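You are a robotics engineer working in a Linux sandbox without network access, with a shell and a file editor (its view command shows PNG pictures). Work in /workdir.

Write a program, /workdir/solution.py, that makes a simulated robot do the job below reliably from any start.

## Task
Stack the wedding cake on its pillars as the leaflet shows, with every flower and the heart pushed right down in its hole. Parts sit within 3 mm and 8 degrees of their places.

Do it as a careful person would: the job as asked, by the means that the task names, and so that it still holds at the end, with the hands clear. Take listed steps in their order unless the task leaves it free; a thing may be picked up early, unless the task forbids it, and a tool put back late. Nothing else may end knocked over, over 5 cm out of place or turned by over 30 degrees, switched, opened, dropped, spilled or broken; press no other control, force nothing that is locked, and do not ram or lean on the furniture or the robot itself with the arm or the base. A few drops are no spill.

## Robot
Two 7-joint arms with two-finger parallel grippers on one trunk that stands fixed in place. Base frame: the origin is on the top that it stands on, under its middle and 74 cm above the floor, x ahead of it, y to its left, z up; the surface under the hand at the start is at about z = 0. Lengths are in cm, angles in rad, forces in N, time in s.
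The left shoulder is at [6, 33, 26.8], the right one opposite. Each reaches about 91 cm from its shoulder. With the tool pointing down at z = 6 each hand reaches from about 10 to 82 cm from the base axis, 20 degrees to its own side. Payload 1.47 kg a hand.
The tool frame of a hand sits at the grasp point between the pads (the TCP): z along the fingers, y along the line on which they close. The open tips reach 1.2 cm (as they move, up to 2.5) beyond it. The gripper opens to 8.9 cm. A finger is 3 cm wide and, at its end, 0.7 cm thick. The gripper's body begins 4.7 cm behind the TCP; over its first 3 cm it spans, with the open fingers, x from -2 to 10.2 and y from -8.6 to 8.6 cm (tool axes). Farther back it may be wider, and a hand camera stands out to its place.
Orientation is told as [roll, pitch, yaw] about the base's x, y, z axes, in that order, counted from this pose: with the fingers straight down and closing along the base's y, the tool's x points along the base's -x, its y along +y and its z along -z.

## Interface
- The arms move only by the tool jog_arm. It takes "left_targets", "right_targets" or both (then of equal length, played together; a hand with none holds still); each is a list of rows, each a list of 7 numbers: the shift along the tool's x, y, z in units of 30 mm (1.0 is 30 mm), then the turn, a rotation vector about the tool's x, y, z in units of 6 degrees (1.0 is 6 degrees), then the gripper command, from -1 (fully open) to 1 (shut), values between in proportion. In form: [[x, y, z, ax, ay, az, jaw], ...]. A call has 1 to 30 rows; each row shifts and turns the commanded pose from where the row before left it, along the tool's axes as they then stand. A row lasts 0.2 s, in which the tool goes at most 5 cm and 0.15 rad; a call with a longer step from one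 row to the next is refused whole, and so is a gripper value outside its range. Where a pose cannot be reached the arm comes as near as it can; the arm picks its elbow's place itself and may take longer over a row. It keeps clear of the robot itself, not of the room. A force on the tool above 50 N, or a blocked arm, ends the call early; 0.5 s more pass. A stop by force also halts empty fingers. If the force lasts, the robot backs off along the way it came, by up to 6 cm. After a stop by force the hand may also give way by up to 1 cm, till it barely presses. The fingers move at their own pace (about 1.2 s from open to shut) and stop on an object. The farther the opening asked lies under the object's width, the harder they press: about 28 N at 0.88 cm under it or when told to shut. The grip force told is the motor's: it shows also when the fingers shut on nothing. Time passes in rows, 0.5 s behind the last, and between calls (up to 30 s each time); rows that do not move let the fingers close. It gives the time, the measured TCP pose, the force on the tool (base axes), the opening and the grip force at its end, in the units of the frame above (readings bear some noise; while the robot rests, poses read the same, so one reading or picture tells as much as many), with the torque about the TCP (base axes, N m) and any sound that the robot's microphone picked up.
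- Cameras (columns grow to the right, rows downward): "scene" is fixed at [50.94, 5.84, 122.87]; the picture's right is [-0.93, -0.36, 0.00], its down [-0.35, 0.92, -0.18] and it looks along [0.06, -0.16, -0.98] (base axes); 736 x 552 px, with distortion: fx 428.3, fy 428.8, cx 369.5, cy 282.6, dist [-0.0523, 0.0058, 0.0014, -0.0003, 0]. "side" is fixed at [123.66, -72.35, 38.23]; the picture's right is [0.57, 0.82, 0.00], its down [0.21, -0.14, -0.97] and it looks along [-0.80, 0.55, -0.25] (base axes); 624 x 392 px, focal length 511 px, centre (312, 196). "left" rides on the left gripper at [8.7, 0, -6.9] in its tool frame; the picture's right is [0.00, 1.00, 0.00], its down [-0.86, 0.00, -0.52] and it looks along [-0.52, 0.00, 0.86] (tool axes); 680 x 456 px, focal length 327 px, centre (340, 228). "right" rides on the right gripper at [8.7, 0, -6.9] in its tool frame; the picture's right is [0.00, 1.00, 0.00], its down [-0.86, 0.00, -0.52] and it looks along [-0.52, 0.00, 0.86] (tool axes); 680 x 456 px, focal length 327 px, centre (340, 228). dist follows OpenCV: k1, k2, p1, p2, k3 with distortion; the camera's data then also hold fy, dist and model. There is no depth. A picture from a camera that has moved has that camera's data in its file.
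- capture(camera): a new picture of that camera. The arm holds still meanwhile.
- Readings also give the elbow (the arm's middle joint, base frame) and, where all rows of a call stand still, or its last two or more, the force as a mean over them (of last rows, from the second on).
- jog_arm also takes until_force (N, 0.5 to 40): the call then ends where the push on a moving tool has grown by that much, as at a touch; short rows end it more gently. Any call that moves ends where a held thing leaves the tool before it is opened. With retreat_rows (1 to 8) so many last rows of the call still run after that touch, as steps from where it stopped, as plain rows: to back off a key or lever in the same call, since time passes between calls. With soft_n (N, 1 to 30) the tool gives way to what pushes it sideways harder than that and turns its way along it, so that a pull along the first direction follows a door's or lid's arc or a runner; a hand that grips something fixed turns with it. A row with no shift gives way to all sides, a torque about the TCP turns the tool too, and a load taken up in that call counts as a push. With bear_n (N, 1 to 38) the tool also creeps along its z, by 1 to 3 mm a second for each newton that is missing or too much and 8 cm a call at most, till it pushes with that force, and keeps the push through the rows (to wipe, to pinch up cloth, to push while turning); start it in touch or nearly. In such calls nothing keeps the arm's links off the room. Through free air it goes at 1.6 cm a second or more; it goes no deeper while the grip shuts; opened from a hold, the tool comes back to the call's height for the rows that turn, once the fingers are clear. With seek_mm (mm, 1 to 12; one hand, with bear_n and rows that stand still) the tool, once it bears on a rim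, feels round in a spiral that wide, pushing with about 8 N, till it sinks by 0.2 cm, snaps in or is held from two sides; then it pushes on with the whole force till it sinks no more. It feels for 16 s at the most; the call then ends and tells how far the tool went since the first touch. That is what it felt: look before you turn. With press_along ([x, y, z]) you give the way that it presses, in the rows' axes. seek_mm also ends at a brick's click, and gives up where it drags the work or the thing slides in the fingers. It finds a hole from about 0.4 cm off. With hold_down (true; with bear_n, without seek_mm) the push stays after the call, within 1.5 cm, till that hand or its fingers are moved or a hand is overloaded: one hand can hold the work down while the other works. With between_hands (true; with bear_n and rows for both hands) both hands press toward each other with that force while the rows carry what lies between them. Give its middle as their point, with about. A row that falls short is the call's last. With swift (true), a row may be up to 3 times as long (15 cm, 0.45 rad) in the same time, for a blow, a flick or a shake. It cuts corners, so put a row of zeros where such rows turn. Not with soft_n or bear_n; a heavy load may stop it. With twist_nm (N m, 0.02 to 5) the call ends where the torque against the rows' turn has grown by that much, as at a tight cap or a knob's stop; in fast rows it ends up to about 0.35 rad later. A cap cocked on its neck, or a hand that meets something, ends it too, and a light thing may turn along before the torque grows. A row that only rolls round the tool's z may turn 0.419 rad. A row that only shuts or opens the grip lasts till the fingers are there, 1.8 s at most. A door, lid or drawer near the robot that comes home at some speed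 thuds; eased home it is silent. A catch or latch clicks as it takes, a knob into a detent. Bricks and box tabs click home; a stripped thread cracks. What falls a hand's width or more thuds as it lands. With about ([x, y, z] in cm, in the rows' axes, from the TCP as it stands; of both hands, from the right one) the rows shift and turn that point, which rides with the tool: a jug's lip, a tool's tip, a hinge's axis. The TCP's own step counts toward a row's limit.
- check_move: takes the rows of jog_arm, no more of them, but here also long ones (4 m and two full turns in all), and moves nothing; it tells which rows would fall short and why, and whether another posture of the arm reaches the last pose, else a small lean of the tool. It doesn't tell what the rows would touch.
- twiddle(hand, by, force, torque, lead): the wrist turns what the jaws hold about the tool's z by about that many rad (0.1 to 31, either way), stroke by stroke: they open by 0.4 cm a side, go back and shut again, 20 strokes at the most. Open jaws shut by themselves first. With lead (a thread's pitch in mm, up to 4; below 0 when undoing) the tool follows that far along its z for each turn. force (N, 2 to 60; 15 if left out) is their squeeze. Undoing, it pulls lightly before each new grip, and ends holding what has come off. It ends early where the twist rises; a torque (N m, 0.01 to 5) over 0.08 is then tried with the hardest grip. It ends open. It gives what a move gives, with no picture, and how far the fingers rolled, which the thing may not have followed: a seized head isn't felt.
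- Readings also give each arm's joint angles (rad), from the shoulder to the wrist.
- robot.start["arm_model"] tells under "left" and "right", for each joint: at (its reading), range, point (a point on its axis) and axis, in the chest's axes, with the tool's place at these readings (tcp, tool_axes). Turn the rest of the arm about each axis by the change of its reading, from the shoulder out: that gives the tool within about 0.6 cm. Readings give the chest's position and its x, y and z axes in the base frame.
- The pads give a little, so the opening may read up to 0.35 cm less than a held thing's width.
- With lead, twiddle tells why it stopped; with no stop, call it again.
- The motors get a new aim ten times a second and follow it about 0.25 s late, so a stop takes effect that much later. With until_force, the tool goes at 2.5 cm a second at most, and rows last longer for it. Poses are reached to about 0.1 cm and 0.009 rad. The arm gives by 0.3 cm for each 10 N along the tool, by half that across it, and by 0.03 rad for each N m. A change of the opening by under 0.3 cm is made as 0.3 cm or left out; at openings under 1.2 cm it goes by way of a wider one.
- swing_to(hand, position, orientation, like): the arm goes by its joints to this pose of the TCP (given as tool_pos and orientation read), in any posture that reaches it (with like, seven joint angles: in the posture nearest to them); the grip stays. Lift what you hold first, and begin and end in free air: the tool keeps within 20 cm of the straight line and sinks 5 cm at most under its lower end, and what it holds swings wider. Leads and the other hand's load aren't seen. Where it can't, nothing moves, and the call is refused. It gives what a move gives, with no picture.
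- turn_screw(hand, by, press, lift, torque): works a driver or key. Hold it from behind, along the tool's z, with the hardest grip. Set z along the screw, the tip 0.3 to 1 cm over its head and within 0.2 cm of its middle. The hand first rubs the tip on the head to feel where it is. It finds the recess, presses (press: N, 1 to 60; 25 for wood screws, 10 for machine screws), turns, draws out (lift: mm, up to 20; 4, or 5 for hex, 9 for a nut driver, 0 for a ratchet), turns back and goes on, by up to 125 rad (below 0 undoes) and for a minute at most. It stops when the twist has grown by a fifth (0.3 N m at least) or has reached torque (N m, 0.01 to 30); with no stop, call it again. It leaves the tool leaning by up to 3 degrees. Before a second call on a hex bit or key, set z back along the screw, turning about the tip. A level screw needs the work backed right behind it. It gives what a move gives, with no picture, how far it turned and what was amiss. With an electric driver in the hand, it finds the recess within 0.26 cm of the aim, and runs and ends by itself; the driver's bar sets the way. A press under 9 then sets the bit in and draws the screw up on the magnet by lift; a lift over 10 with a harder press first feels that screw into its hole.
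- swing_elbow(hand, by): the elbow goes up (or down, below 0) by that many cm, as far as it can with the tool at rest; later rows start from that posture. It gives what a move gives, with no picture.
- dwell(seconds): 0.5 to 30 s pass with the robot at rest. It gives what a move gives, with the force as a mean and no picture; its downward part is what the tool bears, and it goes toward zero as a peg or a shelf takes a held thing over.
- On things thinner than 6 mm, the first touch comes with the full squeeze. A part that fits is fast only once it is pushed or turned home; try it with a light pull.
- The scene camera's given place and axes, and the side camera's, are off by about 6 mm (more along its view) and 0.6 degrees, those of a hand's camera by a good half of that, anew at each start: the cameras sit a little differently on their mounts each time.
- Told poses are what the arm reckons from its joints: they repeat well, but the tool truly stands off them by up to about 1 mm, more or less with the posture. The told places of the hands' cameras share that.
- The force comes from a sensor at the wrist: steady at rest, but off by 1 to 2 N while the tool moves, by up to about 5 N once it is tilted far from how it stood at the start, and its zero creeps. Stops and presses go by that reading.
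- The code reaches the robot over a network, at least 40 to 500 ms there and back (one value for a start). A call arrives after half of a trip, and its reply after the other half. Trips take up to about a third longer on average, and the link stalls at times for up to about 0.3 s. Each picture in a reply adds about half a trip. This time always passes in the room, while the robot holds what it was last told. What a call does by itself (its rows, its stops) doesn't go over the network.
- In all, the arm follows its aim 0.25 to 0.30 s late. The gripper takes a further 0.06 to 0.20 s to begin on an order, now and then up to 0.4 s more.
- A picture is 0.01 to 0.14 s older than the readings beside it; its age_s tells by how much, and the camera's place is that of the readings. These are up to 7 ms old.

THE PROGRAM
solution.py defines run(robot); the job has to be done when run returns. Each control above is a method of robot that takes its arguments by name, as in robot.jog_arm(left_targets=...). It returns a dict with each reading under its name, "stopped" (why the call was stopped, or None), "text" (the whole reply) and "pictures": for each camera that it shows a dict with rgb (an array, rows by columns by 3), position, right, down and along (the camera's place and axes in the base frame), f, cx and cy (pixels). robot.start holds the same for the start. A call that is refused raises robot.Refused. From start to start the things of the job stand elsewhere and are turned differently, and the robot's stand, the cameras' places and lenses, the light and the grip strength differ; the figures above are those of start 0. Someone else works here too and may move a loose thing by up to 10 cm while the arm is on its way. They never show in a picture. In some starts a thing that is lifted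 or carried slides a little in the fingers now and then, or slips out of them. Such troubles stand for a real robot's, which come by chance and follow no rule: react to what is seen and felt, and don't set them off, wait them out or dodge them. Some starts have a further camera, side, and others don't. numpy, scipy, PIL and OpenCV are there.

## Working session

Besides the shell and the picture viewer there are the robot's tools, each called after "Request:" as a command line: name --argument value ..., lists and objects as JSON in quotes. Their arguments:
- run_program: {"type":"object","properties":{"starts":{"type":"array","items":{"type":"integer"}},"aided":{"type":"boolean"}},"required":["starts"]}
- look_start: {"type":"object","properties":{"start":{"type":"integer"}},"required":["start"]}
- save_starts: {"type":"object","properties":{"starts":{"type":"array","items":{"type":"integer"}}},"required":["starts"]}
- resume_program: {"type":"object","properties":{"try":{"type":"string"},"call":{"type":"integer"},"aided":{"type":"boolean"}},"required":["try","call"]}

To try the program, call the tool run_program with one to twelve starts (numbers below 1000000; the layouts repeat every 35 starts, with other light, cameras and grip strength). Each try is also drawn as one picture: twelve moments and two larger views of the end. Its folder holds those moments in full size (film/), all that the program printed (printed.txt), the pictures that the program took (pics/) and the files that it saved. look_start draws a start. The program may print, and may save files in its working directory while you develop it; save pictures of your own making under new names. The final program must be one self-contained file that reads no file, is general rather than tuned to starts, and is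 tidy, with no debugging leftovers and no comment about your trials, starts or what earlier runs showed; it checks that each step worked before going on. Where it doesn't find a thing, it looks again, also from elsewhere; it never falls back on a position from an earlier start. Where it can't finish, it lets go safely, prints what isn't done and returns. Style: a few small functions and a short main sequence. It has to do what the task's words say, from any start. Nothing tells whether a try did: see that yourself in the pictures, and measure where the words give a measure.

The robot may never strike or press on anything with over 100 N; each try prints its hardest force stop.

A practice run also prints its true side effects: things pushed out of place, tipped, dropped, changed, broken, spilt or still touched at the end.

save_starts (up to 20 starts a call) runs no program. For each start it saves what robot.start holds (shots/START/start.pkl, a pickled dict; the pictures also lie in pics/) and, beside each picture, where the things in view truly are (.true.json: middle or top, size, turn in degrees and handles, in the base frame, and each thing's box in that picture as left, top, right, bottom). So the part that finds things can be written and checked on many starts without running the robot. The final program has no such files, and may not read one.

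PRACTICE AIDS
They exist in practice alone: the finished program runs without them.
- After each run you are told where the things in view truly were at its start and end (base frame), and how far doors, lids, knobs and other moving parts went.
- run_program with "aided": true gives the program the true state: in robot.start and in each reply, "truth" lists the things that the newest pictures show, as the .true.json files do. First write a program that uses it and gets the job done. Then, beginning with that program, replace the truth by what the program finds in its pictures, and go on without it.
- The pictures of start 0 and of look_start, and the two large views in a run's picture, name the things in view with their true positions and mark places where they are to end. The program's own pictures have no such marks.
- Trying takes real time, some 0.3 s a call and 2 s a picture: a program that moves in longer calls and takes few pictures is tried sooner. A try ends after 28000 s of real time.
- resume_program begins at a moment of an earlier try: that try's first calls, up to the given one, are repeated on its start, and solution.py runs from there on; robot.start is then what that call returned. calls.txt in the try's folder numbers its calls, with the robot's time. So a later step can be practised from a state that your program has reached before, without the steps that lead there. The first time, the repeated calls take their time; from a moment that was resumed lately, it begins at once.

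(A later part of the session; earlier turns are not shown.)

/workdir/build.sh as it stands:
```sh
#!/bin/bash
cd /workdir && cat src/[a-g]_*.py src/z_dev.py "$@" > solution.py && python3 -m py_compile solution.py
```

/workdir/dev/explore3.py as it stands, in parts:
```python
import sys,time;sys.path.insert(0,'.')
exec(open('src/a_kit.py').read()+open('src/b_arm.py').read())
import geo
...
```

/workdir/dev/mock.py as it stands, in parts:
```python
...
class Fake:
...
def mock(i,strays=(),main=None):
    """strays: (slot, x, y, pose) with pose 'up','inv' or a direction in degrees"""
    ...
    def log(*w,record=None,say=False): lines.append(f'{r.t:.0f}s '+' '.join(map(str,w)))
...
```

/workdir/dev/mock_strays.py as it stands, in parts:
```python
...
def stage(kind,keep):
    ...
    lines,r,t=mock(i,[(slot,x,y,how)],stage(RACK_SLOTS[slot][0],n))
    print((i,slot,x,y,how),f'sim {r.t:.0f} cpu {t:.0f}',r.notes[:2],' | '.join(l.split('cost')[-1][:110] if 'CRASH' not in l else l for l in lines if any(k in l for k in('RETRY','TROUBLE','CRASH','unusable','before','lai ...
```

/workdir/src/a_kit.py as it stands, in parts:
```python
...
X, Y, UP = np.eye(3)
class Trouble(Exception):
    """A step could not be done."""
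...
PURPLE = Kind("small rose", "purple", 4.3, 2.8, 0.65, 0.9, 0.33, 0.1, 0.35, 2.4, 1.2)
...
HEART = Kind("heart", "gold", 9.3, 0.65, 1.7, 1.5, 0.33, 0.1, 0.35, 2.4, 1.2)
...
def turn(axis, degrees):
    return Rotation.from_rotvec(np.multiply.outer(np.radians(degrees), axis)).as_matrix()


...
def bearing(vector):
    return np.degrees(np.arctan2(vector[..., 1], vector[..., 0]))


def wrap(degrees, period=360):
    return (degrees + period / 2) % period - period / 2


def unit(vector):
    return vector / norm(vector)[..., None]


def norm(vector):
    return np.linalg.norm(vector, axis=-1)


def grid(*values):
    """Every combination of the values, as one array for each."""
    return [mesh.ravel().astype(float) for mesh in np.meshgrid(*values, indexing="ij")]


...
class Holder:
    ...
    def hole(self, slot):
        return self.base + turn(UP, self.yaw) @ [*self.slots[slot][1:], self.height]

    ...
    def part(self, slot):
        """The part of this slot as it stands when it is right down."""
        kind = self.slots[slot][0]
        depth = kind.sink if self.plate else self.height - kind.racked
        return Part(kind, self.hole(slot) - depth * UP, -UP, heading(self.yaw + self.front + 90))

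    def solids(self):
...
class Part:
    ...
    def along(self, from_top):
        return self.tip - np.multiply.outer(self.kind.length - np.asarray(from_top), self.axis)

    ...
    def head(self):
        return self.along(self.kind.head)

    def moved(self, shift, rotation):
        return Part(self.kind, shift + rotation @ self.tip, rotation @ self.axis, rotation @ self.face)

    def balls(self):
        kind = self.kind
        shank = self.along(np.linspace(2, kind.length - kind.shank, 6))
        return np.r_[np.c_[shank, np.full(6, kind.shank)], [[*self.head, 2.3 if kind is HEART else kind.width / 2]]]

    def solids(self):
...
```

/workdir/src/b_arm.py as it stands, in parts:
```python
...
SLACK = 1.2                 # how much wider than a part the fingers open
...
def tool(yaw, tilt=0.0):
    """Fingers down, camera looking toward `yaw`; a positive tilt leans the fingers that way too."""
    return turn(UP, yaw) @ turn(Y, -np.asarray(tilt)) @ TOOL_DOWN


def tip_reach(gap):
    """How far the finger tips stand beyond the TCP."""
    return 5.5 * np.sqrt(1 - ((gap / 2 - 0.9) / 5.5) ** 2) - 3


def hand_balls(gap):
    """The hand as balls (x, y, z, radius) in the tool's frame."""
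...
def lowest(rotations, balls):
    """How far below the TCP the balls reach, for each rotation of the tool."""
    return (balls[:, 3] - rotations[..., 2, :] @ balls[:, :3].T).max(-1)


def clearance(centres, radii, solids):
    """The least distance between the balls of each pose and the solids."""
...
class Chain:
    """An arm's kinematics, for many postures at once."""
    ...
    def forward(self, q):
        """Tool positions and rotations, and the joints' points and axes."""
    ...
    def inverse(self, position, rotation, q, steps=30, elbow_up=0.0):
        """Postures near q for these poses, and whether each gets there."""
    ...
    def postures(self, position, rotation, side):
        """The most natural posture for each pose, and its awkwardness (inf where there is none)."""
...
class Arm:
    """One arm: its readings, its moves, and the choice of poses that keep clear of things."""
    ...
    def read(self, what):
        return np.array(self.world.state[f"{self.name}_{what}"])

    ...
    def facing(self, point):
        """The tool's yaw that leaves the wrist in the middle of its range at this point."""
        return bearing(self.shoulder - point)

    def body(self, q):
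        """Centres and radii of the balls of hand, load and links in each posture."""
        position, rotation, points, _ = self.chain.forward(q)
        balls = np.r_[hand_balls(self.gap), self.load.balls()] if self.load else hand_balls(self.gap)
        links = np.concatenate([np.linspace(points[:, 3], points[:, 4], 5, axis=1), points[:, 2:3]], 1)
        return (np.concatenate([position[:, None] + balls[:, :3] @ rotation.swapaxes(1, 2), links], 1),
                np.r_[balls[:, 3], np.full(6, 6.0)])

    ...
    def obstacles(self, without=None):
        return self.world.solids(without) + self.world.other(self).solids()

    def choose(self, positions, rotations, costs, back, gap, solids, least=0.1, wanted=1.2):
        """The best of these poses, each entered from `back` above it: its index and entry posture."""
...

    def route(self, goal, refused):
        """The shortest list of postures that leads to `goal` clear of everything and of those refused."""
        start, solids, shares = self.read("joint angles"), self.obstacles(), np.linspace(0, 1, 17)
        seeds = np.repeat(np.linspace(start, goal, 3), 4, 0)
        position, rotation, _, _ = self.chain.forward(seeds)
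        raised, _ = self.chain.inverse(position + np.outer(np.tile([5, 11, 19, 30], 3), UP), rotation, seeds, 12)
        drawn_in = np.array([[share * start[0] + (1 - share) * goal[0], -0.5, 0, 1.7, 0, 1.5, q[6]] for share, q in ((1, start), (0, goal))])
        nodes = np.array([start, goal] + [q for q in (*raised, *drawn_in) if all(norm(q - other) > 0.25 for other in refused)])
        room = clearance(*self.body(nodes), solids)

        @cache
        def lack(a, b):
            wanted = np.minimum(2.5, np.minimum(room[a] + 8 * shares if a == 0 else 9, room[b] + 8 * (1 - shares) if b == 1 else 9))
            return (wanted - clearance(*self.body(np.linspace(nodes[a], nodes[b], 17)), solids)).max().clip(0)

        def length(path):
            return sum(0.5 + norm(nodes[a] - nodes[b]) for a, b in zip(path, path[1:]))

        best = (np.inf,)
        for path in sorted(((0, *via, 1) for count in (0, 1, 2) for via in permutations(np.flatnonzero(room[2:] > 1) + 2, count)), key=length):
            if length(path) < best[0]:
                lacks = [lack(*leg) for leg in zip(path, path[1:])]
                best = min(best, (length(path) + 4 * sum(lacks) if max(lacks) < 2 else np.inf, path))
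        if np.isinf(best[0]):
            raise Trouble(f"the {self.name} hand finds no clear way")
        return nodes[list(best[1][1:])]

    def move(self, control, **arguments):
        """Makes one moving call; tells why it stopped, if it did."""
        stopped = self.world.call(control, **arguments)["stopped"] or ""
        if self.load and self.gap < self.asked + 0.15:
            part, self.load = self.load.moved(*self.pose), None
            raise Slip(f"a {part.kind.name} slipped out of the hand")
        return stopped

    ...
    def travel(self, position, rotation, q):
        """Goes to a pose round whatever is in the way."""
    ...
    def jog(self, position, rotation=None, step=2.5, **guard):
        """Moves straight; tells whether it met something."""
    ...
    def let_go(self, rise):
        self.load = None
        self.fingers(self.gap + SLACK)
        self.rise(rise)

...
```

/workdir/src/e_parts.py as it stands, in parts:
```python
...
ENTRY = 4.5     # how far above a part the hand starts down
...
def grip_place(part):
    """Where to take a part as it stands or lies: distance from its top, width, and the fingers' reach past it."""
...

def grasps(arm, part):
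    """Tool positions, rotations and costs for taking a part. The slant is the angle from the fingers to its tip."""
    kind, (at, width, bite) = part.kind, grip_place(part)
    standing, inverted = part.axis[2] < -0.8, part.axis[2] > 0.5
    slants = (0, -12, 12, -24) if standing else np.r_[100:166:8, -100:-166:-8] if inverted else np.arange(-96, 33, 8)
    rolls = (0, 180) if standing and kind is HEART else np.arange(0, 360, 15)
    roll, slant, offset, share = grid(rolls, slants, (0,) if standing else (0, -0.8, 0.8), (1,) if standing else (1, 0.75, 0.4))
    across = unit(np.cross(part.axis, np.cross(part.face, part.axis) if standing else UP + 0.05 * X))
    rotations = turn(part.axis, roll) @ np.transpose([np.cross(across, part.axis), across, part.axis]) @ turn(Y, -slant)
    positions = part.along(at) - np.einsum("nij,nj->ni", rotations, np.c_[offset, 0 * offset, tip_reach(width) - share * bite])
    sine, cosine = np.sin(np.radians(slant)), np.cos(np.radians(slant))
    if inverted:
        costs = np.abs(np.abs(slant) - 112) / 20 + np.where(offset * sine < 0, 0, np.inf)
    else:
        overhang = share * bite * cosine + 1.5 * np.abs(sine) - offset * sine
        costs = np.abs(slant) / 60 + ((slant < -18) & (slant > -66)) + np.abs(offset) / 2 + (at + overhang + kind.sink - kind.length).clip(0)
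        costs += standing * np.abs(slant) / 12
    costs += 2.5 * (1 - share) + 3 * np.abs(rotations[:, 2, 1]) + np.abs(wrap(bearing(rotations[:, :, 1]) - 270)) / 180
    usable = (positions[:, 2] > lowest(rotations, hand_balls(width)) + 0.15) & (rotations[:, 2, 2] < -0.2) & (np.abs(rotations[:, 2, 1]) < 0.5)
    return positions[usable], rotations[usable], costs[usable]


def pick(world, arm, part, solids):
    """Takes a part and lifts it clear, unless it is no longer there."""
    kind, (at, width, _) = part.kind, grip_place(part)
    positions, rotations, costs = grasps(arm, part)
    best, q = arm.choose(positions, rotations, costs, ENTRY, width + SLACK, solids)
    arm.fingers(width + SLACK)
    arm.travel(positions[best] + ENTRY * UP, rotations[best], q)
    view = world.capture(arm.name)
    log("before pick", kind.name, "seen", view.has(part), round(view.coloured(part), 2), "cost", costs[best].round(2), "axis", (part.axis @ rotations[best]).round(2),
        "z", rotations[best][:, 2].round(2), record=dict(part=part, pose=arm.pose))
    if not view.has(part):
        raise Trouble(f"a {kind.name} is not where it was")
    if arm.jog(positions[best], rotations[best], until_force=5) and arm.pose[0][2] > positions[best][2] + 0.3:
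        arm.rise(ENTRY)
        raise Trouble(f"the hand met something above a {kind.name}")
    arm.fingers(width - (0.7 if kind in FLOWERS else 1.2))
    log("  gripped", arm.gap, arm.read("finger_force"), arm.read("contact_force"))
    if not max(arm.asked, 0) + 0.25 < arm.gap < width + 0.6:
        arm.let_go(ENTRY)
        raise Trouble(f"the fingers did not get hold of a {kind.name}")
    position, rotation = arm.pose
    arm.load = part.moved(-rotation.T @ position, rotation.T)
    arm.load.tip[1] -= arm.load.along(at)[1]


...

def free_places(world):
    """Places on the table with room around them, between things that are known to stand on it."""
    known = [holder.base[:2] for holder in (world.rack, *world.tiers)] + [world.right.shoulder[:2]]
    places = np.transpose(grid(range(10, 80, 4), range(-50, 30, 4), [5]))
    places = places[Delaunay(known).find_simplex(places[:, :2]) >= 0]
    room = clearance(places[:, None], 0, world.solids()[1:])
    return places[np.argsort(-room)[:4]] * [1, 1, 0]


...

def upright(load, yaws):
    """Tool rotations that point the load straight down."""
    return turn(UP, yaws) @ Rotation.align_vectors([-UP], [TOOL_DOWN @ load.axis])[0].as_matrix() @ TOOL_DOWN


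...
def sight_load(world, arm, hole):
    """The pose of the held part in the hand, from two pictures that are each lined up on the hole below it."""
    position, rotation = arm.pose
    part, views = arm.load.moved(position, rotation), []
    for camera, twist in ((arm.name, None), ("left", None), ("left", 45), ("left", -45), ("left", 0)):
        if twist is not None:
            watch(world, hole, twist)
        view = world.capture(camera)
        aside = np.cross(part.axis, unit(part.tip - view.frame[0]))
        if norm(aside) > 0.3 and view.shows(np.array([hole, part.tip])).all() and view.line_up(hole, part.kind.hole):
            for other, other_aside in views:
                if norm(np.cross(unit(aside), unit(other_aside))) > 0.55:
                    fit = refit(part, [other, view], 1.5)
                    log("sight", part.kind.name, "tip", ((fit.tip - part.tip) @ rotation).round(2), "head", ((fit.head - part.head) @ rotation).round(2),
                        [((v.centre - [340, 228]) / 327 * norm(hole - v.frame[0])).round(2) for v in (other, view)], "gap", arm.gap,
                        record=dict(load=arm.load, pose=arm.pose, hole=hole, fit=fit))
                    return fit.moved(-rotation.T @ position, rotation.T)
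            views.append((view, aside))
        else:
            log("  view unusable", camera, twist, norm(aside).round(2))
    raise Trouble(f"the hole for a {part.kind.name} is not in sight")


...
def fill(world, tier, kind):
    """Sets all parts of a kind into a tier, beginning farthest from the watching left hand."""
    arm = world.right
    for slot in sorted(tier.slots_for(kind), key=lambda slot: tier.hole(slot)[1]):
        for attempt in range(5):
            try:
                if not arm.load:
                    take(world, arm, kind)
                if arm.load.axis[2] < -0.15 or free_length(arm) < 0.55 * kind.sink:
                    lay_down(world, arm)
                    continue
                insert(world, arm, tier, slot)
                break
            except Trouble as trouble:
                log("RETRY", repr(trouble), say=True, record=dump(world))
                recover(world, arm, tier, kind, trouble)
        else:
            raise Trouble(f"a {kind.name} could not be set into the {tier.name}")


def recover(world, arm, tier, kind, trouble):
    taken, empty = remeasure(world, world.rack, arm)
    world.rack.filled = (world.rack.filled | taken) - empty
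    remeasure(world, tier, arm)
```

```bash
cd /workdir && cat > dev/ed.py <<'E'
def sub(path, old, new, count=1):
    path='/workdir/src/'+path
    s=open(path).read(); assert old in s, (path, old[:60]); open(path,'w').write(s.replace(old,new,count))
def cut(path, start, end, new):
    path='/workdir/src/'+path
    s=open(path).read(); i=s.index(start); j=s.index(end,i+1) if end else len(s); open(path,'w').write(s[:i]+new+s[j:])
E
python3 - <<'E'
exec(open('/workdir/dev/ed.py').read())
cut('e_parts.py','def grasps(','def pick(','''def grasps(part):
    """Tool positions, rotations and costs for taking a part. The slant is the angle from the fingers to its tip."""
    kind, (at, width, bite) = part.kind, grip_place(part)
    standing, inverted = part.axis[2] < -0.8, part.axis[2] > 0.5
    if standing:
        roll, slant, offset, share = grid((0, 180) if kind is HEART else range(0, 360, 15), (0, -12, 12, -24), [0], [1])
    elif inverted:
        roll, slant, offset, share = grid(range(0, 360, 15), np.r_[108:181:8, -108:-180:-8], (-0.8, 0.8), [1])
    else:
        roll, slant, offset, share = grid(np.r_[-24:25:6, 156:205:6], range(-112, 113, 8), (0, -0.8, 0.8), (1, 0.75, 0.5, 0.35))
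    across = unit(part.face - part.axis * (part.face @ part.axis) if standing else np.cross(part.axis, UP + 0.02 * X))
    rotations = turn(part.axis, roll) @ np.transpose([np.cross(across, part.axis), across, part.axis]) @ turn(Y, -slant)
    positions = part.along(at) - np.einsum("nij,nj->ni", rotations, np.c_[offset, 0 * offset, tip_reach(width) - share * bite])
    sine, cosine = np.sin(np.radians(slant)), np.cos(np.radians(slant))
    if inverted:
        costs = np.abs(np.abs(slant) - 116) / 20 + np.where(offset * sine < 0, 0, np.inf)
    else:
        overhang = share * bite * cosine + 1.5 * np.abs(sine) - offset * sine
        unseen, useless = (slant < -18) & (slant > -68), (slant < -98) | (slant > 34)
        costs = np.abs(slant) / (10 if standing else 80) + 2 * unseen + 3.5 * useless + (at + overhang + kind.sink - kind.length).clip(0)
    costs += np.abs(offset) / 2 + 3 * (1 - share) + 3 * np.abs(rotations[:, 2, 1]) + np.abs(wrap(bearing(rotations[:, :, 1]) - 270)) / 360
    usable = (positions[:, 2] > lowest(rotations, hand_balls(width + SLACK)) + 0.2) & (rotations[:, 2, 2] < -0.2)
    return positions[usable], rotations[usable], costs[usable]


''')
sub('e_parts.py','grasps(arm, part)','grasps(part)')
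cut('e_parts.py','def free_places(','def upright(','''def free_places(world, arm):
    """Handy places with room around them, between things that are known to stand on the table."""
    known = [holder.hole(slot)[:2] for holder in (world.rack, *world.tiers) for slot in range(len(holder.slots))] + [arm.shoulder[:2]]
    places = np.transpose(grid(range(10, 80, 3), range(-50, 30, 3), [0]))
    places = places[Delaunay(known).find_simplex(places[:, :2]) >= 0]
    room = clearance(places[:, None] + 2 * UP, 0, world.solids()[1:])
    return places[np.argsort(np.abs(norm(places - arm.shoulder) - 55) / 4 - room.clip(None, 10))[:5]]


def lay_down(world, arm):
    """Puts the held part on its side at a free place; if the grip does not allow that, on its head."""
    load, places = arm.load, free_places(world, arm)
    place, yaw, tilt = grid(range(len(places)), range(0, 360, 30), range(-72, 29, 4))
    rotations = tool(yaw, tilt)
    axes, rest = rotations @ load.axis, lowest(rotations, load.balls())
    height = np.maximum(rest, lowest(rotations, hand_balls(arm.gap))) + 0.15
    positions = places[place.astype(int)] - (rotations @ load.head) * [1, 1, 0] + np.outer(height, UP)
    inward = np.abs(wrap(bearing(axes) - arm.facing(positions)))
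    costs = np.select([(axes[:, 2] < 0.26) & (axes[:, 2] > -0.5), axes[:, 2] > 0.998], [6 * np.abs(axes[:, 2] + 0.1) + (inward / 90) ** 2, 8], np.inf)
    best, q = arm.choose(positions, rotations, costs + height - rest + place / 4, ENTRY, arm.gap + SLACK, arm.obstacles(), wanted=2)
    arm.travel(positions[best] + ENTRY * UP, rotations[best], q)
    arm.jog(positions[best] - 0.6 * (axes[best, 2] > 0.9) * UP, rotations[best], 0.5, until_force=3)
    world.loose.append(load.moved(*arm.pose))
    log("laid down", world.loose[-1].head.round(1), world.loose[-1].axis.round(2), "tilt", tilt[best], "drop", (height - rest)[best].round(2))
    arm.let_go(ENTRY + 1)


''')
sub('e_parts.py','if arm.load.axis[2] < -0.15 or free_length','if arm.load.axis[2] < -0.17 or arm.load.axis[0] > 0.57 or free_length')
sub('e_parts.py','for attempt in range(5):','for attempt in range(7):')
sub('e_parts.py','("left", 45), ("left", -45)','("left", 55), ("left", -55)')
sub('e_parts.py','''def recover(world, arm, tier, kind, trouble):
''','''def recover(world, arm, tier, kind, trouble):
    if arm.load and abs(arm.load.axis[0]) > 0.4:
        return lay_down(world, arm)
''')
E
./build.sh; sed -i "s/' | '.join(l.split('cost')\[-1\]\[:110\]/' | '.join(l.split('cost')[-1][:75].replace('RETRY Trouble','').replace('the right hand has','').replace('   ',' ')/" dev/mock_strays.py
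(python3 dev/mock_strays.py lying > tmp/a.txt 2>&1 &  python3 dev/mock_strays.py inv > tmp/b.txt 2>&1; python3 dev/mock_strays.py red >> tmp/b.txt 2>&1; wait); cat tmp/a.txt tmp/b.txt | sed 's/axis//g; s/  */ /g; s/\[\] //' | cut -c1-260
```

```text
(29, 15, 81.4, -26.2, 0) sim 52 cpu 2 1.59 [0.53 0. 0.85] z [ 0.65 0. -0.76] | 41s push 3 depth 1.49 of 1.49 2.4
(22, 15, 81.4, -26.2, 45) sim 82 cpu 4 4.75 [-0.83 -0. 0.56] z [ 0.19 0.21 -0.96] | 43s laid down [ 28. -20. 1.4] [-0.99 -0. -0.1 ] tilt 28.0 drop 0.15 | 1.3 [-0.95 -0. 0.31] z [-0. 0. -1.] | 78s push 3 depth 2.9 of 2.4 2.4
(17, 15, 81.4, -26.2, 90) sim 144 cpu 8 18s (' no room or reach there') | 37s (' no room or reach there') | 57s (' no room or reach there') | 77s (' no room or reach there') | 97s (' no room or reach there') | 117s (' no room or reach there') | 136s (' no room
(9, 15, 81.4, -26.2, 135) sim 144 cpu 8 18s (' no room or reach there') | 38s (' no room or reach there') | 57s (' no room or reach there') | 77s (' no room or reach there') | 97s (' no room or reach there') | 117s (' no room or reach there') | 137s (' no room
(10, 15, 81.4, -26.2, 180) sim 46 cpu 2 1.5 [-1. -0. 0.03] z [ 0.27 0. -0.96] | 43s push 3 depth 2.9 of 2.4 2.4
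(1, 15, 81.4, -26.2, 225) sim 42 cpu 2 1.67 [-1. -0. 0.03] z [ 0.18 0.2 -0.96] | 39s push 3 depth 2.9 of 2.4 2.4
(2, 15, 81.4, -26.2, 270) sim 144 cpu 8 18s (' no room or reach there') | 38s (' no room or reach there') | 57s (' no room or reach there') | 77s (' no room or reach there') | 97s (' no room or reach there') | 117s (' no room or reach there') | 136s (' no room
(0, 15, 81.4, -26.2, 315) sim 144 cpu 8 18s (' no room or reach there') | 37s (' no room or reach there') | 57s (' no room or reach there') | 77s (' no room or reach there') | 97s (' no room or reach there') | 117s (' no room or reach there') | 136s (' no room
(6, 15, 78, -20, 0) sim 75 cpu 3 5.99 [0.9 0. 0.44] z [ 0.14 0. -0.99] | 40s laid down [ 28. -17. 1.3] [-0. -0.99 -0.1 ] tilt -20.0 drop 0.15 | 1.61 [-0.95 0. 0.31] z [-0.02 -0. -1. ] | 72s push 3 depth 2.9 of 2.4 2.4
(28, 15, 78, -20, 45) sim 61 cpu 2 2.07 [-0.95 -0. 0.31] z [ 0.06 -0.06 -1. ] | 45s push 3 depth 1.71 of 1.71 2.4
(22, 15, 78, -20, 90) sim 55 cpu 2 1.92 [-0.95 0. 0.31] z [ 0.08 0.01 -1. ] | 41s push 3 depth 1.71 of 1.71 2.4
(31, 15, 78, -20, 135) sim 46 cpu 2 1.57 [-0.98 0. 0.17] z [ 0.09 -0.11 -0.99] | 43s push 3 depth 2.9 of 2.4 2.4
(17, 15, 78, -20, 180) sim 42 cpu 2 1.4 [-0.98 0. 0.17] z [ 0.14 0. -0.99] | 39s push 3 depth 2.9 of 2.4 2.4
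(21, 15, 78, -20, 225) sim 44 cpu 2 1.57 [-0.98 -0. 0.17] z [ 0.09 0.11 -0.99] | 40s push 3 depth 2.9 of 2.4 2.4
(33, 15, 78, -20, 270) sim 41 cpu 2 1.78 [-0.95 -0. 0.31] z [ 0.08 -0.01 -1. ] | 38s push 3 depth 2.9 of 2.4 2.4
(25, 15, 78, -20, 315) sim 64 cpu 3 3.79 [-0.9 -0. 0.44] z [ 0.09 -0.11 -0.99] | 34s view unusable right None 0.25 | 52s push 3 depth 1.7 of 1.7 2.4
(22, 15, 74, -14, 0) sim 82 cpu 3 4.8 [0.95 0. 0.31] z [ 0. 0. -1.] | 40s laid down [ 28. -20. 1.5] [-0.82 0.48 -0.31] tilt 0.0 drop 0.15 | 1.41 [-0.95 0. 0.31] z [-0.01 -0.01 -1. ] | 79s push 3 depth 2.9 of 2.4 2.4
(19, 15, 74, -14, 45) sim 44 cpu 2 1.72 [-0.95 -0. 0.31] z [-0.01 0.01 -1. ] | 40s push 3 depth 2.9 of 2.4 2.4
(19, 15, 74, -14, 90) sim 47 cpu 2 1.61 [-0.95 -0. 0.31] z [-0.02 0. -1. ] | 44s push 3 depth 2.9 of 2.4 2.4
(32, 15, 74, -14, 135) sim 47 cpu 2 1.47 [-0.95 0. 0.31] z [-0.01 -0.01 -1. ] | 44s push 3 depth 2.9 of 2.4 2.4
(9, 15, 74, -14, 180) sim 47 cpu 2 2.35 [-0.95 0. 0.31] z [-0.01 0.1 -1. ] | 44s push 3 depth 2.9 of 2.4 2.4
(28, 15, 74, -14, 225) sim 44 cpu 2 1.57 [-0.98 -0. 0.17] z [ 0.09 0.11 -0.99] | 41s push 3 depth 2.9 of 2.4 2.4
(23, 15, 74, -14, 270) sim 42 cpu 2 1.61 [-0.95 0. 0.31] z [-0.02 -0. -1. ] | 39s push 3 depth 2.9 of 2.4 2.4
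(0, 15, 74, -14, 315) sim 41 cpu 2 1.72 [-0.95 -0. 0.31] z [-0.01 -0.01 -1. ] | 38s push 3 depth 2.9 of 2.4 2.4
(1, 15, 80, -24, 'inv') sim 111 cpu 5 2.52 [ 0.41 0. -0.91] z [ 0.29 0.29 -0.91] | 40s laid down [ 25. -20. 0.8] [-0. -0. 1.] tilt -24.0 drop 0.15 | 1.24 [-0.74 -0. -0.67] z [-0.72 0.19 -0.67] | 72s laid down [ 49. -38. 1.4] [-0.49 0.84 0.24] tilt -28.0 drop 0
(5, 15, 76, -17, 'inv') sim 83 cpu 3 0.92 [ 0.83 0. -0.56] z [ 0.59 0.59 -0.56] | 40s laid down [ 31. -20. 1.4] [-0.84 0.49 0.24] tilt 20.0 drop 0.15 | 1.41 [-0.95 -0. 0.31] z [-0.01 -0.01 -1. ] | 80s push 3 depth 2.9 of 2.4 2.4
(15, 15, 78, -20, 'inv') sim 77 cpu 3 1.33 [ 0.74 0. -0.67] z [ 0.53 0.53 -0.67] | 37s laid down [ 49. -38. 1.4] [-0.49 0.84 0.24] tilt 28.0 drop 0.15 | 2.57 [-0.95 0. 0.31] z [-0.1 -0.05 -0.99] | 74s push 3 depth 2.9 of 2.4 2.4
(18, 15, 77, -22, 'inv') sim 98 cpu 4 0.88 [ 0.83 0. -0.56] z [ 0.72 0.41 -0.56] | 42s laid down [ 25. -23. 1.4] [-0.49 0.84 0.24] tilt 20.0 drop 0.15 | 1.82 [-0.99 0. -0.1 ] z [ 0.19 -0.36 -0.92] | 84s push 3 depth 2.04 of 2.04 2.4
(11, 11, 72.6, -7.8, 'inv') sim 67 cpu 4 1.49 [ 0.74 0. -0.67] z [-0.19 0.72 -0.67] | 41s laid down [37. 16. 1.6] [-0.97 0. 0.24] tilt 28.0 drop 0.15 | 1.38 [-0.98 0. 0.17] z [ 0.14 -0. -0.99] | 67s ('the right hand finds no clear way') | 67s TROUBLE the right
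(17, 11, 70, -8, 'inv') sim 29 cpu 3 1.89 [ 0.64 0. -0.77] z [-0.17 0.62 -0.77] | 29s ('the right hand finds no clear way') | 29s TROUBLE the right hand finds no clear way
(32, 11, 74.6, -9, 'inv') sim 29 cpu 3 1.05 [ 0.83 0. -0.56] z [ 0. 0.83 -0.56] | 29s ('the right hand finds no clear way') | 29s TROUBLE the right hand finds no clear way
(33, 11, 72, -8, 'inv') sim 29 cpu 4 1.09 [ 0.83 0. -0.56] z [-0.21 0.8 -0.56] | 29s ('the right hand finds no clear way') | 29s TROUBLE the right hand finds no clear way
(21, 11, 66, -8, 'inv') sim 30 cpu 4 0.69 [ 0.9 0. -0.44] z [-0.23 0.87 -0.44] | 30s ('the right hand finds no clear way') | 30s TROUBLE the right hand finds no clear way
(13, 7, 60, -46, 0) sim 59 cpu 2 1.95 [-0.95 0. 0.31] z [ 0.01 0.1 -1. ] | 45s push 3 depth 2.0 of 2.0 3.4
(30, 7, 60, -46, 90) sim 61 cpu 3 1.47 [-0.95 -0. 0.31] z [-0.02 0. -1. ] | 46s push 3 depth 2.0 of 2.0 3.4
(19, 7, 60, -46, 180) sim 57 cpu 3 1.15 [-0.95 -0. 0.31] z [-0. 0. -1.] | 43s push 3 depth 2.0 of 2.0 3.4
(1, 7, 60, -46, 270) sim 90 cpu 3 1.51 [-0.99 0. -0.1 ] z [-0.02 0.4 -0.92] | 31s (' no room or reach there') | 42s laid down [ 22. -11. 1.9] [-0.99 -0. -0.1 ] tilt -12.0 drop 0.15 | 1.15 [-0.95 -0. 0.31] z [-0. 0. -1.] | 76s push 3 depth 2.0 of 2.0 3.4
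(26, 7, 68, -8, 0) sim 60 cpu 3 2.24 [-0.95 -0. 0.31] z [ 0.01 -0.2 -0.98] | 41s push 3 depth 2.0 of 2.0 3.4
(25, 7, 68, -8, 90) sim 90 cpu 3 1.8 [-0.98 0. 0.17] z [-0.12 -0.13 -0.98] | 31s ('the right hand finds no clear way') | 39s laid down [ 31. -14. 1.8] [-0.5 -0.86 -0.1 ] tilt 4.0 drop 0.15 | 1.37 [-0.95 -0. 0.31] z [-0.02 0.01 -1. ] | 77s push 3 depth 2.0 of 2
(29, 7, 68, -8, 180) sim 54 cpu 2 1.15 [-0.95 -0. 0.31] z [-0. 0. -1.] | 39s push 3 depth 2.0 of 2.0 3.4
(6, 7, 68, -8, 270) sim 52 cpu 2 1.47 [-0.95 0. 0.31] z [-0.02 -0. -1. ] | 36s push 3 depth 2.0 of 2.0 3.4
(3, 7, 36, -20, 0) sim 58 cpu 3 0.51 [0.53 0. 0.85] z [ 0.65 0. -0.76] | 45s push 3 depth 2.17 of 2.17 3.4
(30, 7, 36, -20, 90) sim 56 cpu 2 1.47 [-0.95 -0. 0.31] z [-0.02 0. -1. ] | 42s push 3 depth 2.0 of 2.0 3.4
(0, 7, 36, -20, 180) sim 56 cpu 2 1.15 [-0.95 -0. 0.31] z [-0. 0. -1.] | 38s push 3 depth 2.0 of 2.0 3.4
(18, 7, 36, -20, 270) sim 127 cpu 10 16s (' no room or reach there') | 33s (' no room or reach there') | 51s (' no room or reach there') | 68s (' no room or reach there') | 86s (' no room or reach there') | 103s (' no room or reach there') | 121s (' no room or
```

```bash
cd /workdir && python3 - <<'E'
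exec(open('/workdir/dev/ed.py').read())
cut('b_arm.py','    def route(','    def move(','''    def detours(self, start, goal):
        """Postures above and around the direct way."""
        seeds = np.repeat(np.linspace(start, goal, 3), 4, 0)
        position, rotation, _, _ = self.chain.forward(seeds)
        raised, _ = self.chain.inverse(position + np.outer(np.tile([5, 11, 19, 30], 3), UP), rotation, seeds, 12)
        high = [[q[0] + swivel, -0.5, 0, 1.7, 0, 1.5, q[6]] for q in (start, goal) for swivel in (0, -0.4)]
        aside = [q + [swivel, -0.15, 0, 0, 0, 0, 0] for q in (start, goal) for swivel in (-0.25, 0.25)]
        return np.clip([*raised, *high, *aside], self.chain.low, self.chain.high)

    def route(self, goal, refused):
        """The shortest list of postures that leads to `goal` clear of everything and of those refused."""
        start, solids, shares = self.read("joint angles"), self.obstacles(), np.linspace(0, 1, 21)
        nodes = np.array([start, goal] + [q for q in self.detours(start, goal) if all(norm(q - other) > 0.25 for other in refused)])
        room = clearance(*self.body(nodes), solids)

        @cache
        def tightness(a, b):
            spare = clearance(*self.body(np.linspace(nodes[a], nodes[b], len(shares))), solids)
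            wanted = np.minimum(2.5, np.minimum(room[a] + 8 * shares if a == 0 else 9, room[b] + 8 * (1 - shares) if b == 1 else 9))
            return 4 * (wanted - spare).max().clip(0) if spare.min() > min(room[a], room[b], 0.8) - 0.2 else np.inf

        def length(path):
            return sum(0.5 + norm(nodes[a] - nodes[b]) for a, b in zip(path, path[1:]))

        best = (np.inf,)
        for path in sorted(((0, *via, 1) for count in (0, 1, 2) for via in permutations(np.flatnonzero(room[2:] > 0.8) + 2, count)), key=length):
            if length(path) + tightness(*path[:2]) + tightness(*path[-2:]) * (len(path) > 2) < best[0]:
                best = min(best, (length(path) + sum(tightness(*leg) for leg in zip(path, path[1:])), path))
        if np.isinf(best[0]):
            raise Trouble(f"the {self.name} hand finds no clear way")
        return nodes[list(best[1][1:])]

''')
E
./build.sh
cat > /tmp/t.py <<'E'
exec(open('/workdir/dev/offline.py').read())
c=Chain(geo.load(0),'right');print(geo.load(0)['arm_model']['right']['range'])
for lo in (0.3,0.15,0.0):
  c.low[3]=lo;out=[]
  for lean in (0,6,12,18):
    d=np.arange(68,86,.5);P=np.c_[6+d,-33+0*d,3+0*d];R=np.tile(tool(180,-lean),(len(d),1,1))
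    q,a=c.postures(P,R,1);out.append((lean,d[np.isfinite(a)].max(),q[np.isfinite(a)][-1,3].round(2)))
  print(lo,out)
E
python3 /tmp/t.py
(python3 dev/mock.py 3 15 18 21 23 30 > tmp/a.txt 2>&1 &  python3 dev/mock_strays.py inv > tmp/b.txt 2>&1; wait); cat tmp/a.txt tmp/b.txt | sed 's/axis//g; s/  */ /g; s/\[\] //' | cut -c1-300
```

```text
[[-3.05433, 3.05433], [-2.02458, 2.05949], [-3.05433, 3.05433], [-0.05236, 3.15905], [-3.05433, 3.05433], [-1.65806, 3.10669], [-3.05433, 3.05433]]
0.3 [(0, 72.5, 0.4), (6, 75.0, 0.44), (12, 77.5, 0.4), (18, 79.5, 0.55)]
0.15 [(0, 72.5, 0.4), (6, 75.0, 0.44), (12, 77.5, 0.4), (18, 79.5, 0.55)]
0.0 [(0, 72.5, 0.4), (6, 75.0, 0.44), (12, 77.5, 0.4), (18, 79.5, 0.55)]
3 sim 563 cpu 26 ['short left [62. -3. 14.]', 'short left [62. -3. 14.]', 'short left [62. -3. 16.]'] []
15 sim 568 cpu 26 ['short left [53. -6. 30.]', 'short left [54. -6. 32.]', 'short left [54. -6. 33.]'] []
18 sim 561 cpu 24 ['short left [12. 11. 8.]', 'short left [12. 11. 7.]', 'short left [12. 11. 6.]'] []
21 sim 562 cpu 24 []
23 sim 562 cpu 26 []
30 sim 563 cpu 26 []
(1, 15, 80, -24, 'inv') sim 112 cpu 8 2.52 [ 0.41 0. -0.91] z [ 0.29 0.29 -0.91] | 41s laid down [ 25. -20. 0.8] [-0. -0. 1.] tilt -24.0 drop 0.15 | 1.24 [-0.74 -0. -0.67] z [-0.72 0.19 -0.67] | 73s laid down [ 49. -38. 1.4] [-0.49 0.84 0.24] tilt -28.0 drop 0.15 | 2.57 [-0.95 0. 0.31] z [-0.1 -0.05
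(5, 15, 76, -17, 'inv') sim 85 cpu 7 0.92 [ 0.83 0. -0.56] z [ 0.59 0.59 -0.56] | 41s laid down [ 31. -20. 1.4] [-0.84 0.49 0.24] tilt 20.0 drop 0.15 | 1.41 [-0.95 -0. 0.31] z [-0.01 -0.01 -1. ] | 81s push 3 depth 2.9 of 2.4 2.4
(15, 15, 78, -20, 'inv') sim 79 cpu 7 1.33 [ 0.74 0. -0.67] z [ 0.53 0.53 -0.67] | 38s laid down [ 49. -38. 1.4] [-0.49 0.84 0.24] tilt 28.0 drop 0.15 | 2.57 [-0.95 0. 0.31] z [-0.1 -0.05 -0.99] | 76s push 3 depth 2.9 of 2.4 2.4
(18, 15, 77, -22, 'inv') sim 100 cpu 7 0.88 [ 0.83 0. -0.56] z [ 0.72 0.41 -0.56] | 43s laid down [ 25. -23. 1.4] [-0.49 0.84 0.24] tilt 20.0 drop 0.15 | 1.82 [-0.99 0. -0.1 ] z [ 0.19 -0.36 -0.92] | 85s push 3 depth 2.04 of 2.04 2.4
(11, 11, 72.6, -7.8, 'inv') sim 69 cpu 7 1.49 [ 0.74 0. -0.67] z [-0.19 0.72 -0.67] | 41s laid down [37. 16. 1.6] [-0.97 0. 0.24] tilt 28.0 drop 0.15 | 1.38 [-0.98 0. 0.17] z [ 0.14 -0. -0.99] | 69s ('the right hand finds no clear way') | 69s TROUBLE the right hand finds no clear way
(17, 11, 70, -8, 'inv') sim 30 cpu 6 1.89 [ 0.64 0. -0.77] z [-0.17 0.62 -0.77] | 30s ('the right hand finds no clear way') | 30s TROUBLE the right hand finds no clear way
(32, 11, 74.6, -9, 'inv') sim 30 cpu 6 1.05 [ 0.83 0. -0.56] z [ 0. 0.83 -0.56] | 30s ('the right hand finds no clear way') | 30s TROUBLE the right hand finds no clear way
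(33, 11, 72, -8, 'inv') sim 30 cpu 6 1.09 [ 0.83 0. -0.56] z [-0.21 0.8 -0.56] | 30s ('the right hand finds no clear way') | 30s TROUBLE the right hand finds no clear way
(21, 11, 66, -8, 'inv') sim 31 cpu 6 0.69 [ 0.9 0. -0.44] z [-0.23 0.87 -0.44] | 31s ('the right hand finds no clear way') | 31s TROUBLE the right hand finds no clear way
```

```bash
cd /workdir && cat > /tmp/t.py <<'E'
import sys
src=open('/workdir/dev/mock_strays.py').read().split('rng=')[0];exec(src)
R0=Arm.route
def route(self,goal,refused):
    try: return R0(self,goal,refused)
    except Trouble:
        start=self.read('joint angles');S=self.obstacles();nodes=np.array([start,goal,*self.detours(start,goal)])
        print(start.round(2),goal.round(2),self.chain.forward(nodes[:2])[0].round(1));print(clearance(*self.body(nodes),S).round(1))
        for a in (0,1): print([round(float(clearance(*self.body(np.linspace(nodes[a],n,21)),S).min()),1) for n in nodes])
        raise
Arm.route=route
lines,r,t=mock(32,[(11,74.6,-9,'inv')],stage(PURPLE,0));print(lines[-4:])
lines,r,t=mock(11,[(11,72.6,-7.8,'inv')],stage(PURPLE,1));print(lines[-4:])
E
python3 /tmp/t.py 2>&1 | cut -c1-400
```

```text
[ 0.03  1.06  0.08  1.03  1.    1.21 -1.96] [ 0.98  0.26  0.03  2.29 -0.55  0.33 -2.16] [[ 74.6 -10.   10.1]
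 [ 33.8  11.1   8. ]]
[ 4.1  5.7  7.7  9.4  9.8 10.6 -0.4  1.2 -0.6  0.9  6.5  4.   1.9  0.4
 16.4 16.4 16.4 16.4  7.5 10.5 -1.1  3. ]
[4.1, -2.8, 4.1, 4.1, 4.1, 4.1, -0.4, 1.2, -0.6, 0.9, -4.5, -4.6, -4.0, -4.3, 4.1, 4.1, -1.2, 4.1, 4.1, 4.1, -2.9, -5.4]
[-2.8, 5.7, -3.2, -3.9, -5.1, -5.0, -4.1, -5.1, -5.0, -5.4, 5.7, 4.0, 1.5, -0.6, -0.4, -1.7, -2.0, -3.1, -3.0, -5.0, -1.1, 1.4]
[ 0.03  1.06  0.08  1.03  1.    1.21 -1.96] [ 0.98  0.26  0.03  2.29 -0.55  0.33 -2.16] [[ 74.6 -10.   10.1]
 [ 33.8  11.1   8. ]]
[ 4.1  5.7  7.7  9.4  9.8 10.6 -0.4  1.2 -0.6  0.9  6.5  4.   1.9  0.4
 16.4 16.4 16.4 16.4  7.5 10.5 -1.1  3. ]
[4.1, -2.8, 4.1, 4.1, 4.1, 4.1, -0.4, 1.2, -0.6, 0.9, -4.5, -4.6, -4.0, -4.3, 4.1, 4.1, -1.2, 4.1, 4.1, 4.1, -2.9, -5.4]
[-2.8, 5.7, -3.2, -3.9, -5.1, -5.0, -4.1, -5.1, -5.0, -5.4, 5.7, 4.0, 1.5, -0.6, -0.4, -1.7, -2.0, -3.1, -3.0, -5.0, -1.1, 1.4]
['25s before pick small rose seen True 1.0 cost 1.05 axis [ 0.83  0.   -0.56] z [ 0.    0.83 -0.56]', '29s   gripped 0.66 0 [0 0 0]', "30s RETRY Trouble('the right hand finds no clear way')", '30s TROUBLE the right hand finds no clear way']
[ 1.05  0.49 -0.    1.84 -0.17  0.75  1.16] [ 1.33  0.24  0.02  2.59  1.41 -1.34 -0.32] [[36.8 16.   8.3]
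 [38.1 -6.1 26.8]]
[ 0.9  1.6 -0.4 -2.6 -4.3 -5.2  1.   1.1 -3.1 -4.9  6.6  9.  11.7 15.3
 16.4 16.4 14.2 15.7 -3.4  2.2  5.1  1.3]
[0.9, 0.0, -0.4, -2.6, -5.0, -7.1, 0.9, -7.9, -3.3, -4.9, -2.2, -3.4, -3.4, -5.9, -3.7, -5.3, -3.0, -4.1, -6.1, 0.5, -1.2, -1.0]
[0.0, 1.6, -0.4, -2.6, -4.3, -5.3, -0.3, -6.0, -3.1, -5.1, 1.6, 1.6, 1.6, 1.6, -3.2, -3.3, -3.7, -2.7, -5.3, 0.3, 1.6, 1.3]
[ 1.05  0.49 -0.    1.84 -0.17  0.75  1.16] [ 0.95 -0.34  0.    2.86 -0.01  0.69 -0.09] [[ 36.8  16.    8.3]
 [ 22.1 -10.9   7.6]]
[ 0.9  5.6 -0.4 -2.6 -4.3 -5.2  4.   3.1 -1.8  2.8  7.3  9.6 13.2 14.2
 16.4 16.4 15.6 16.4 -3.4  2.2  0.3  5.6]
[0.9, -0.4, -0.4, -2.6, -5.0, -7.1, -1.2, -1.4, -2.2, -3.2, -1.1, -1.4, -1.5, -2.2, -3.7, -5.3, -4.2, -6.0, -6.1, 0.5, -2.6, 0.6]
[-0.4, 5.6, -1.3, -2.6, -4.3, -5.2, 4.0, 3.1, -1.8, -1.2, 5.6, 5.6, 5.6, 5.6, 3.2, 3.3, 2.7, 2.3, -3.4, 2.2, 0.3, 5.6]
['64s before pick small rose seen True 1.0 cost 1.38 axis [-0.98  0.    0.17] z [ 0.14 -0.   -0.99]', '68s   gripped 2.8 0 [0 0 0]', "70s RETRY Trouble('the right hand finds no clear way')", '70s TROUBLE the right hand finds no clear way']
```

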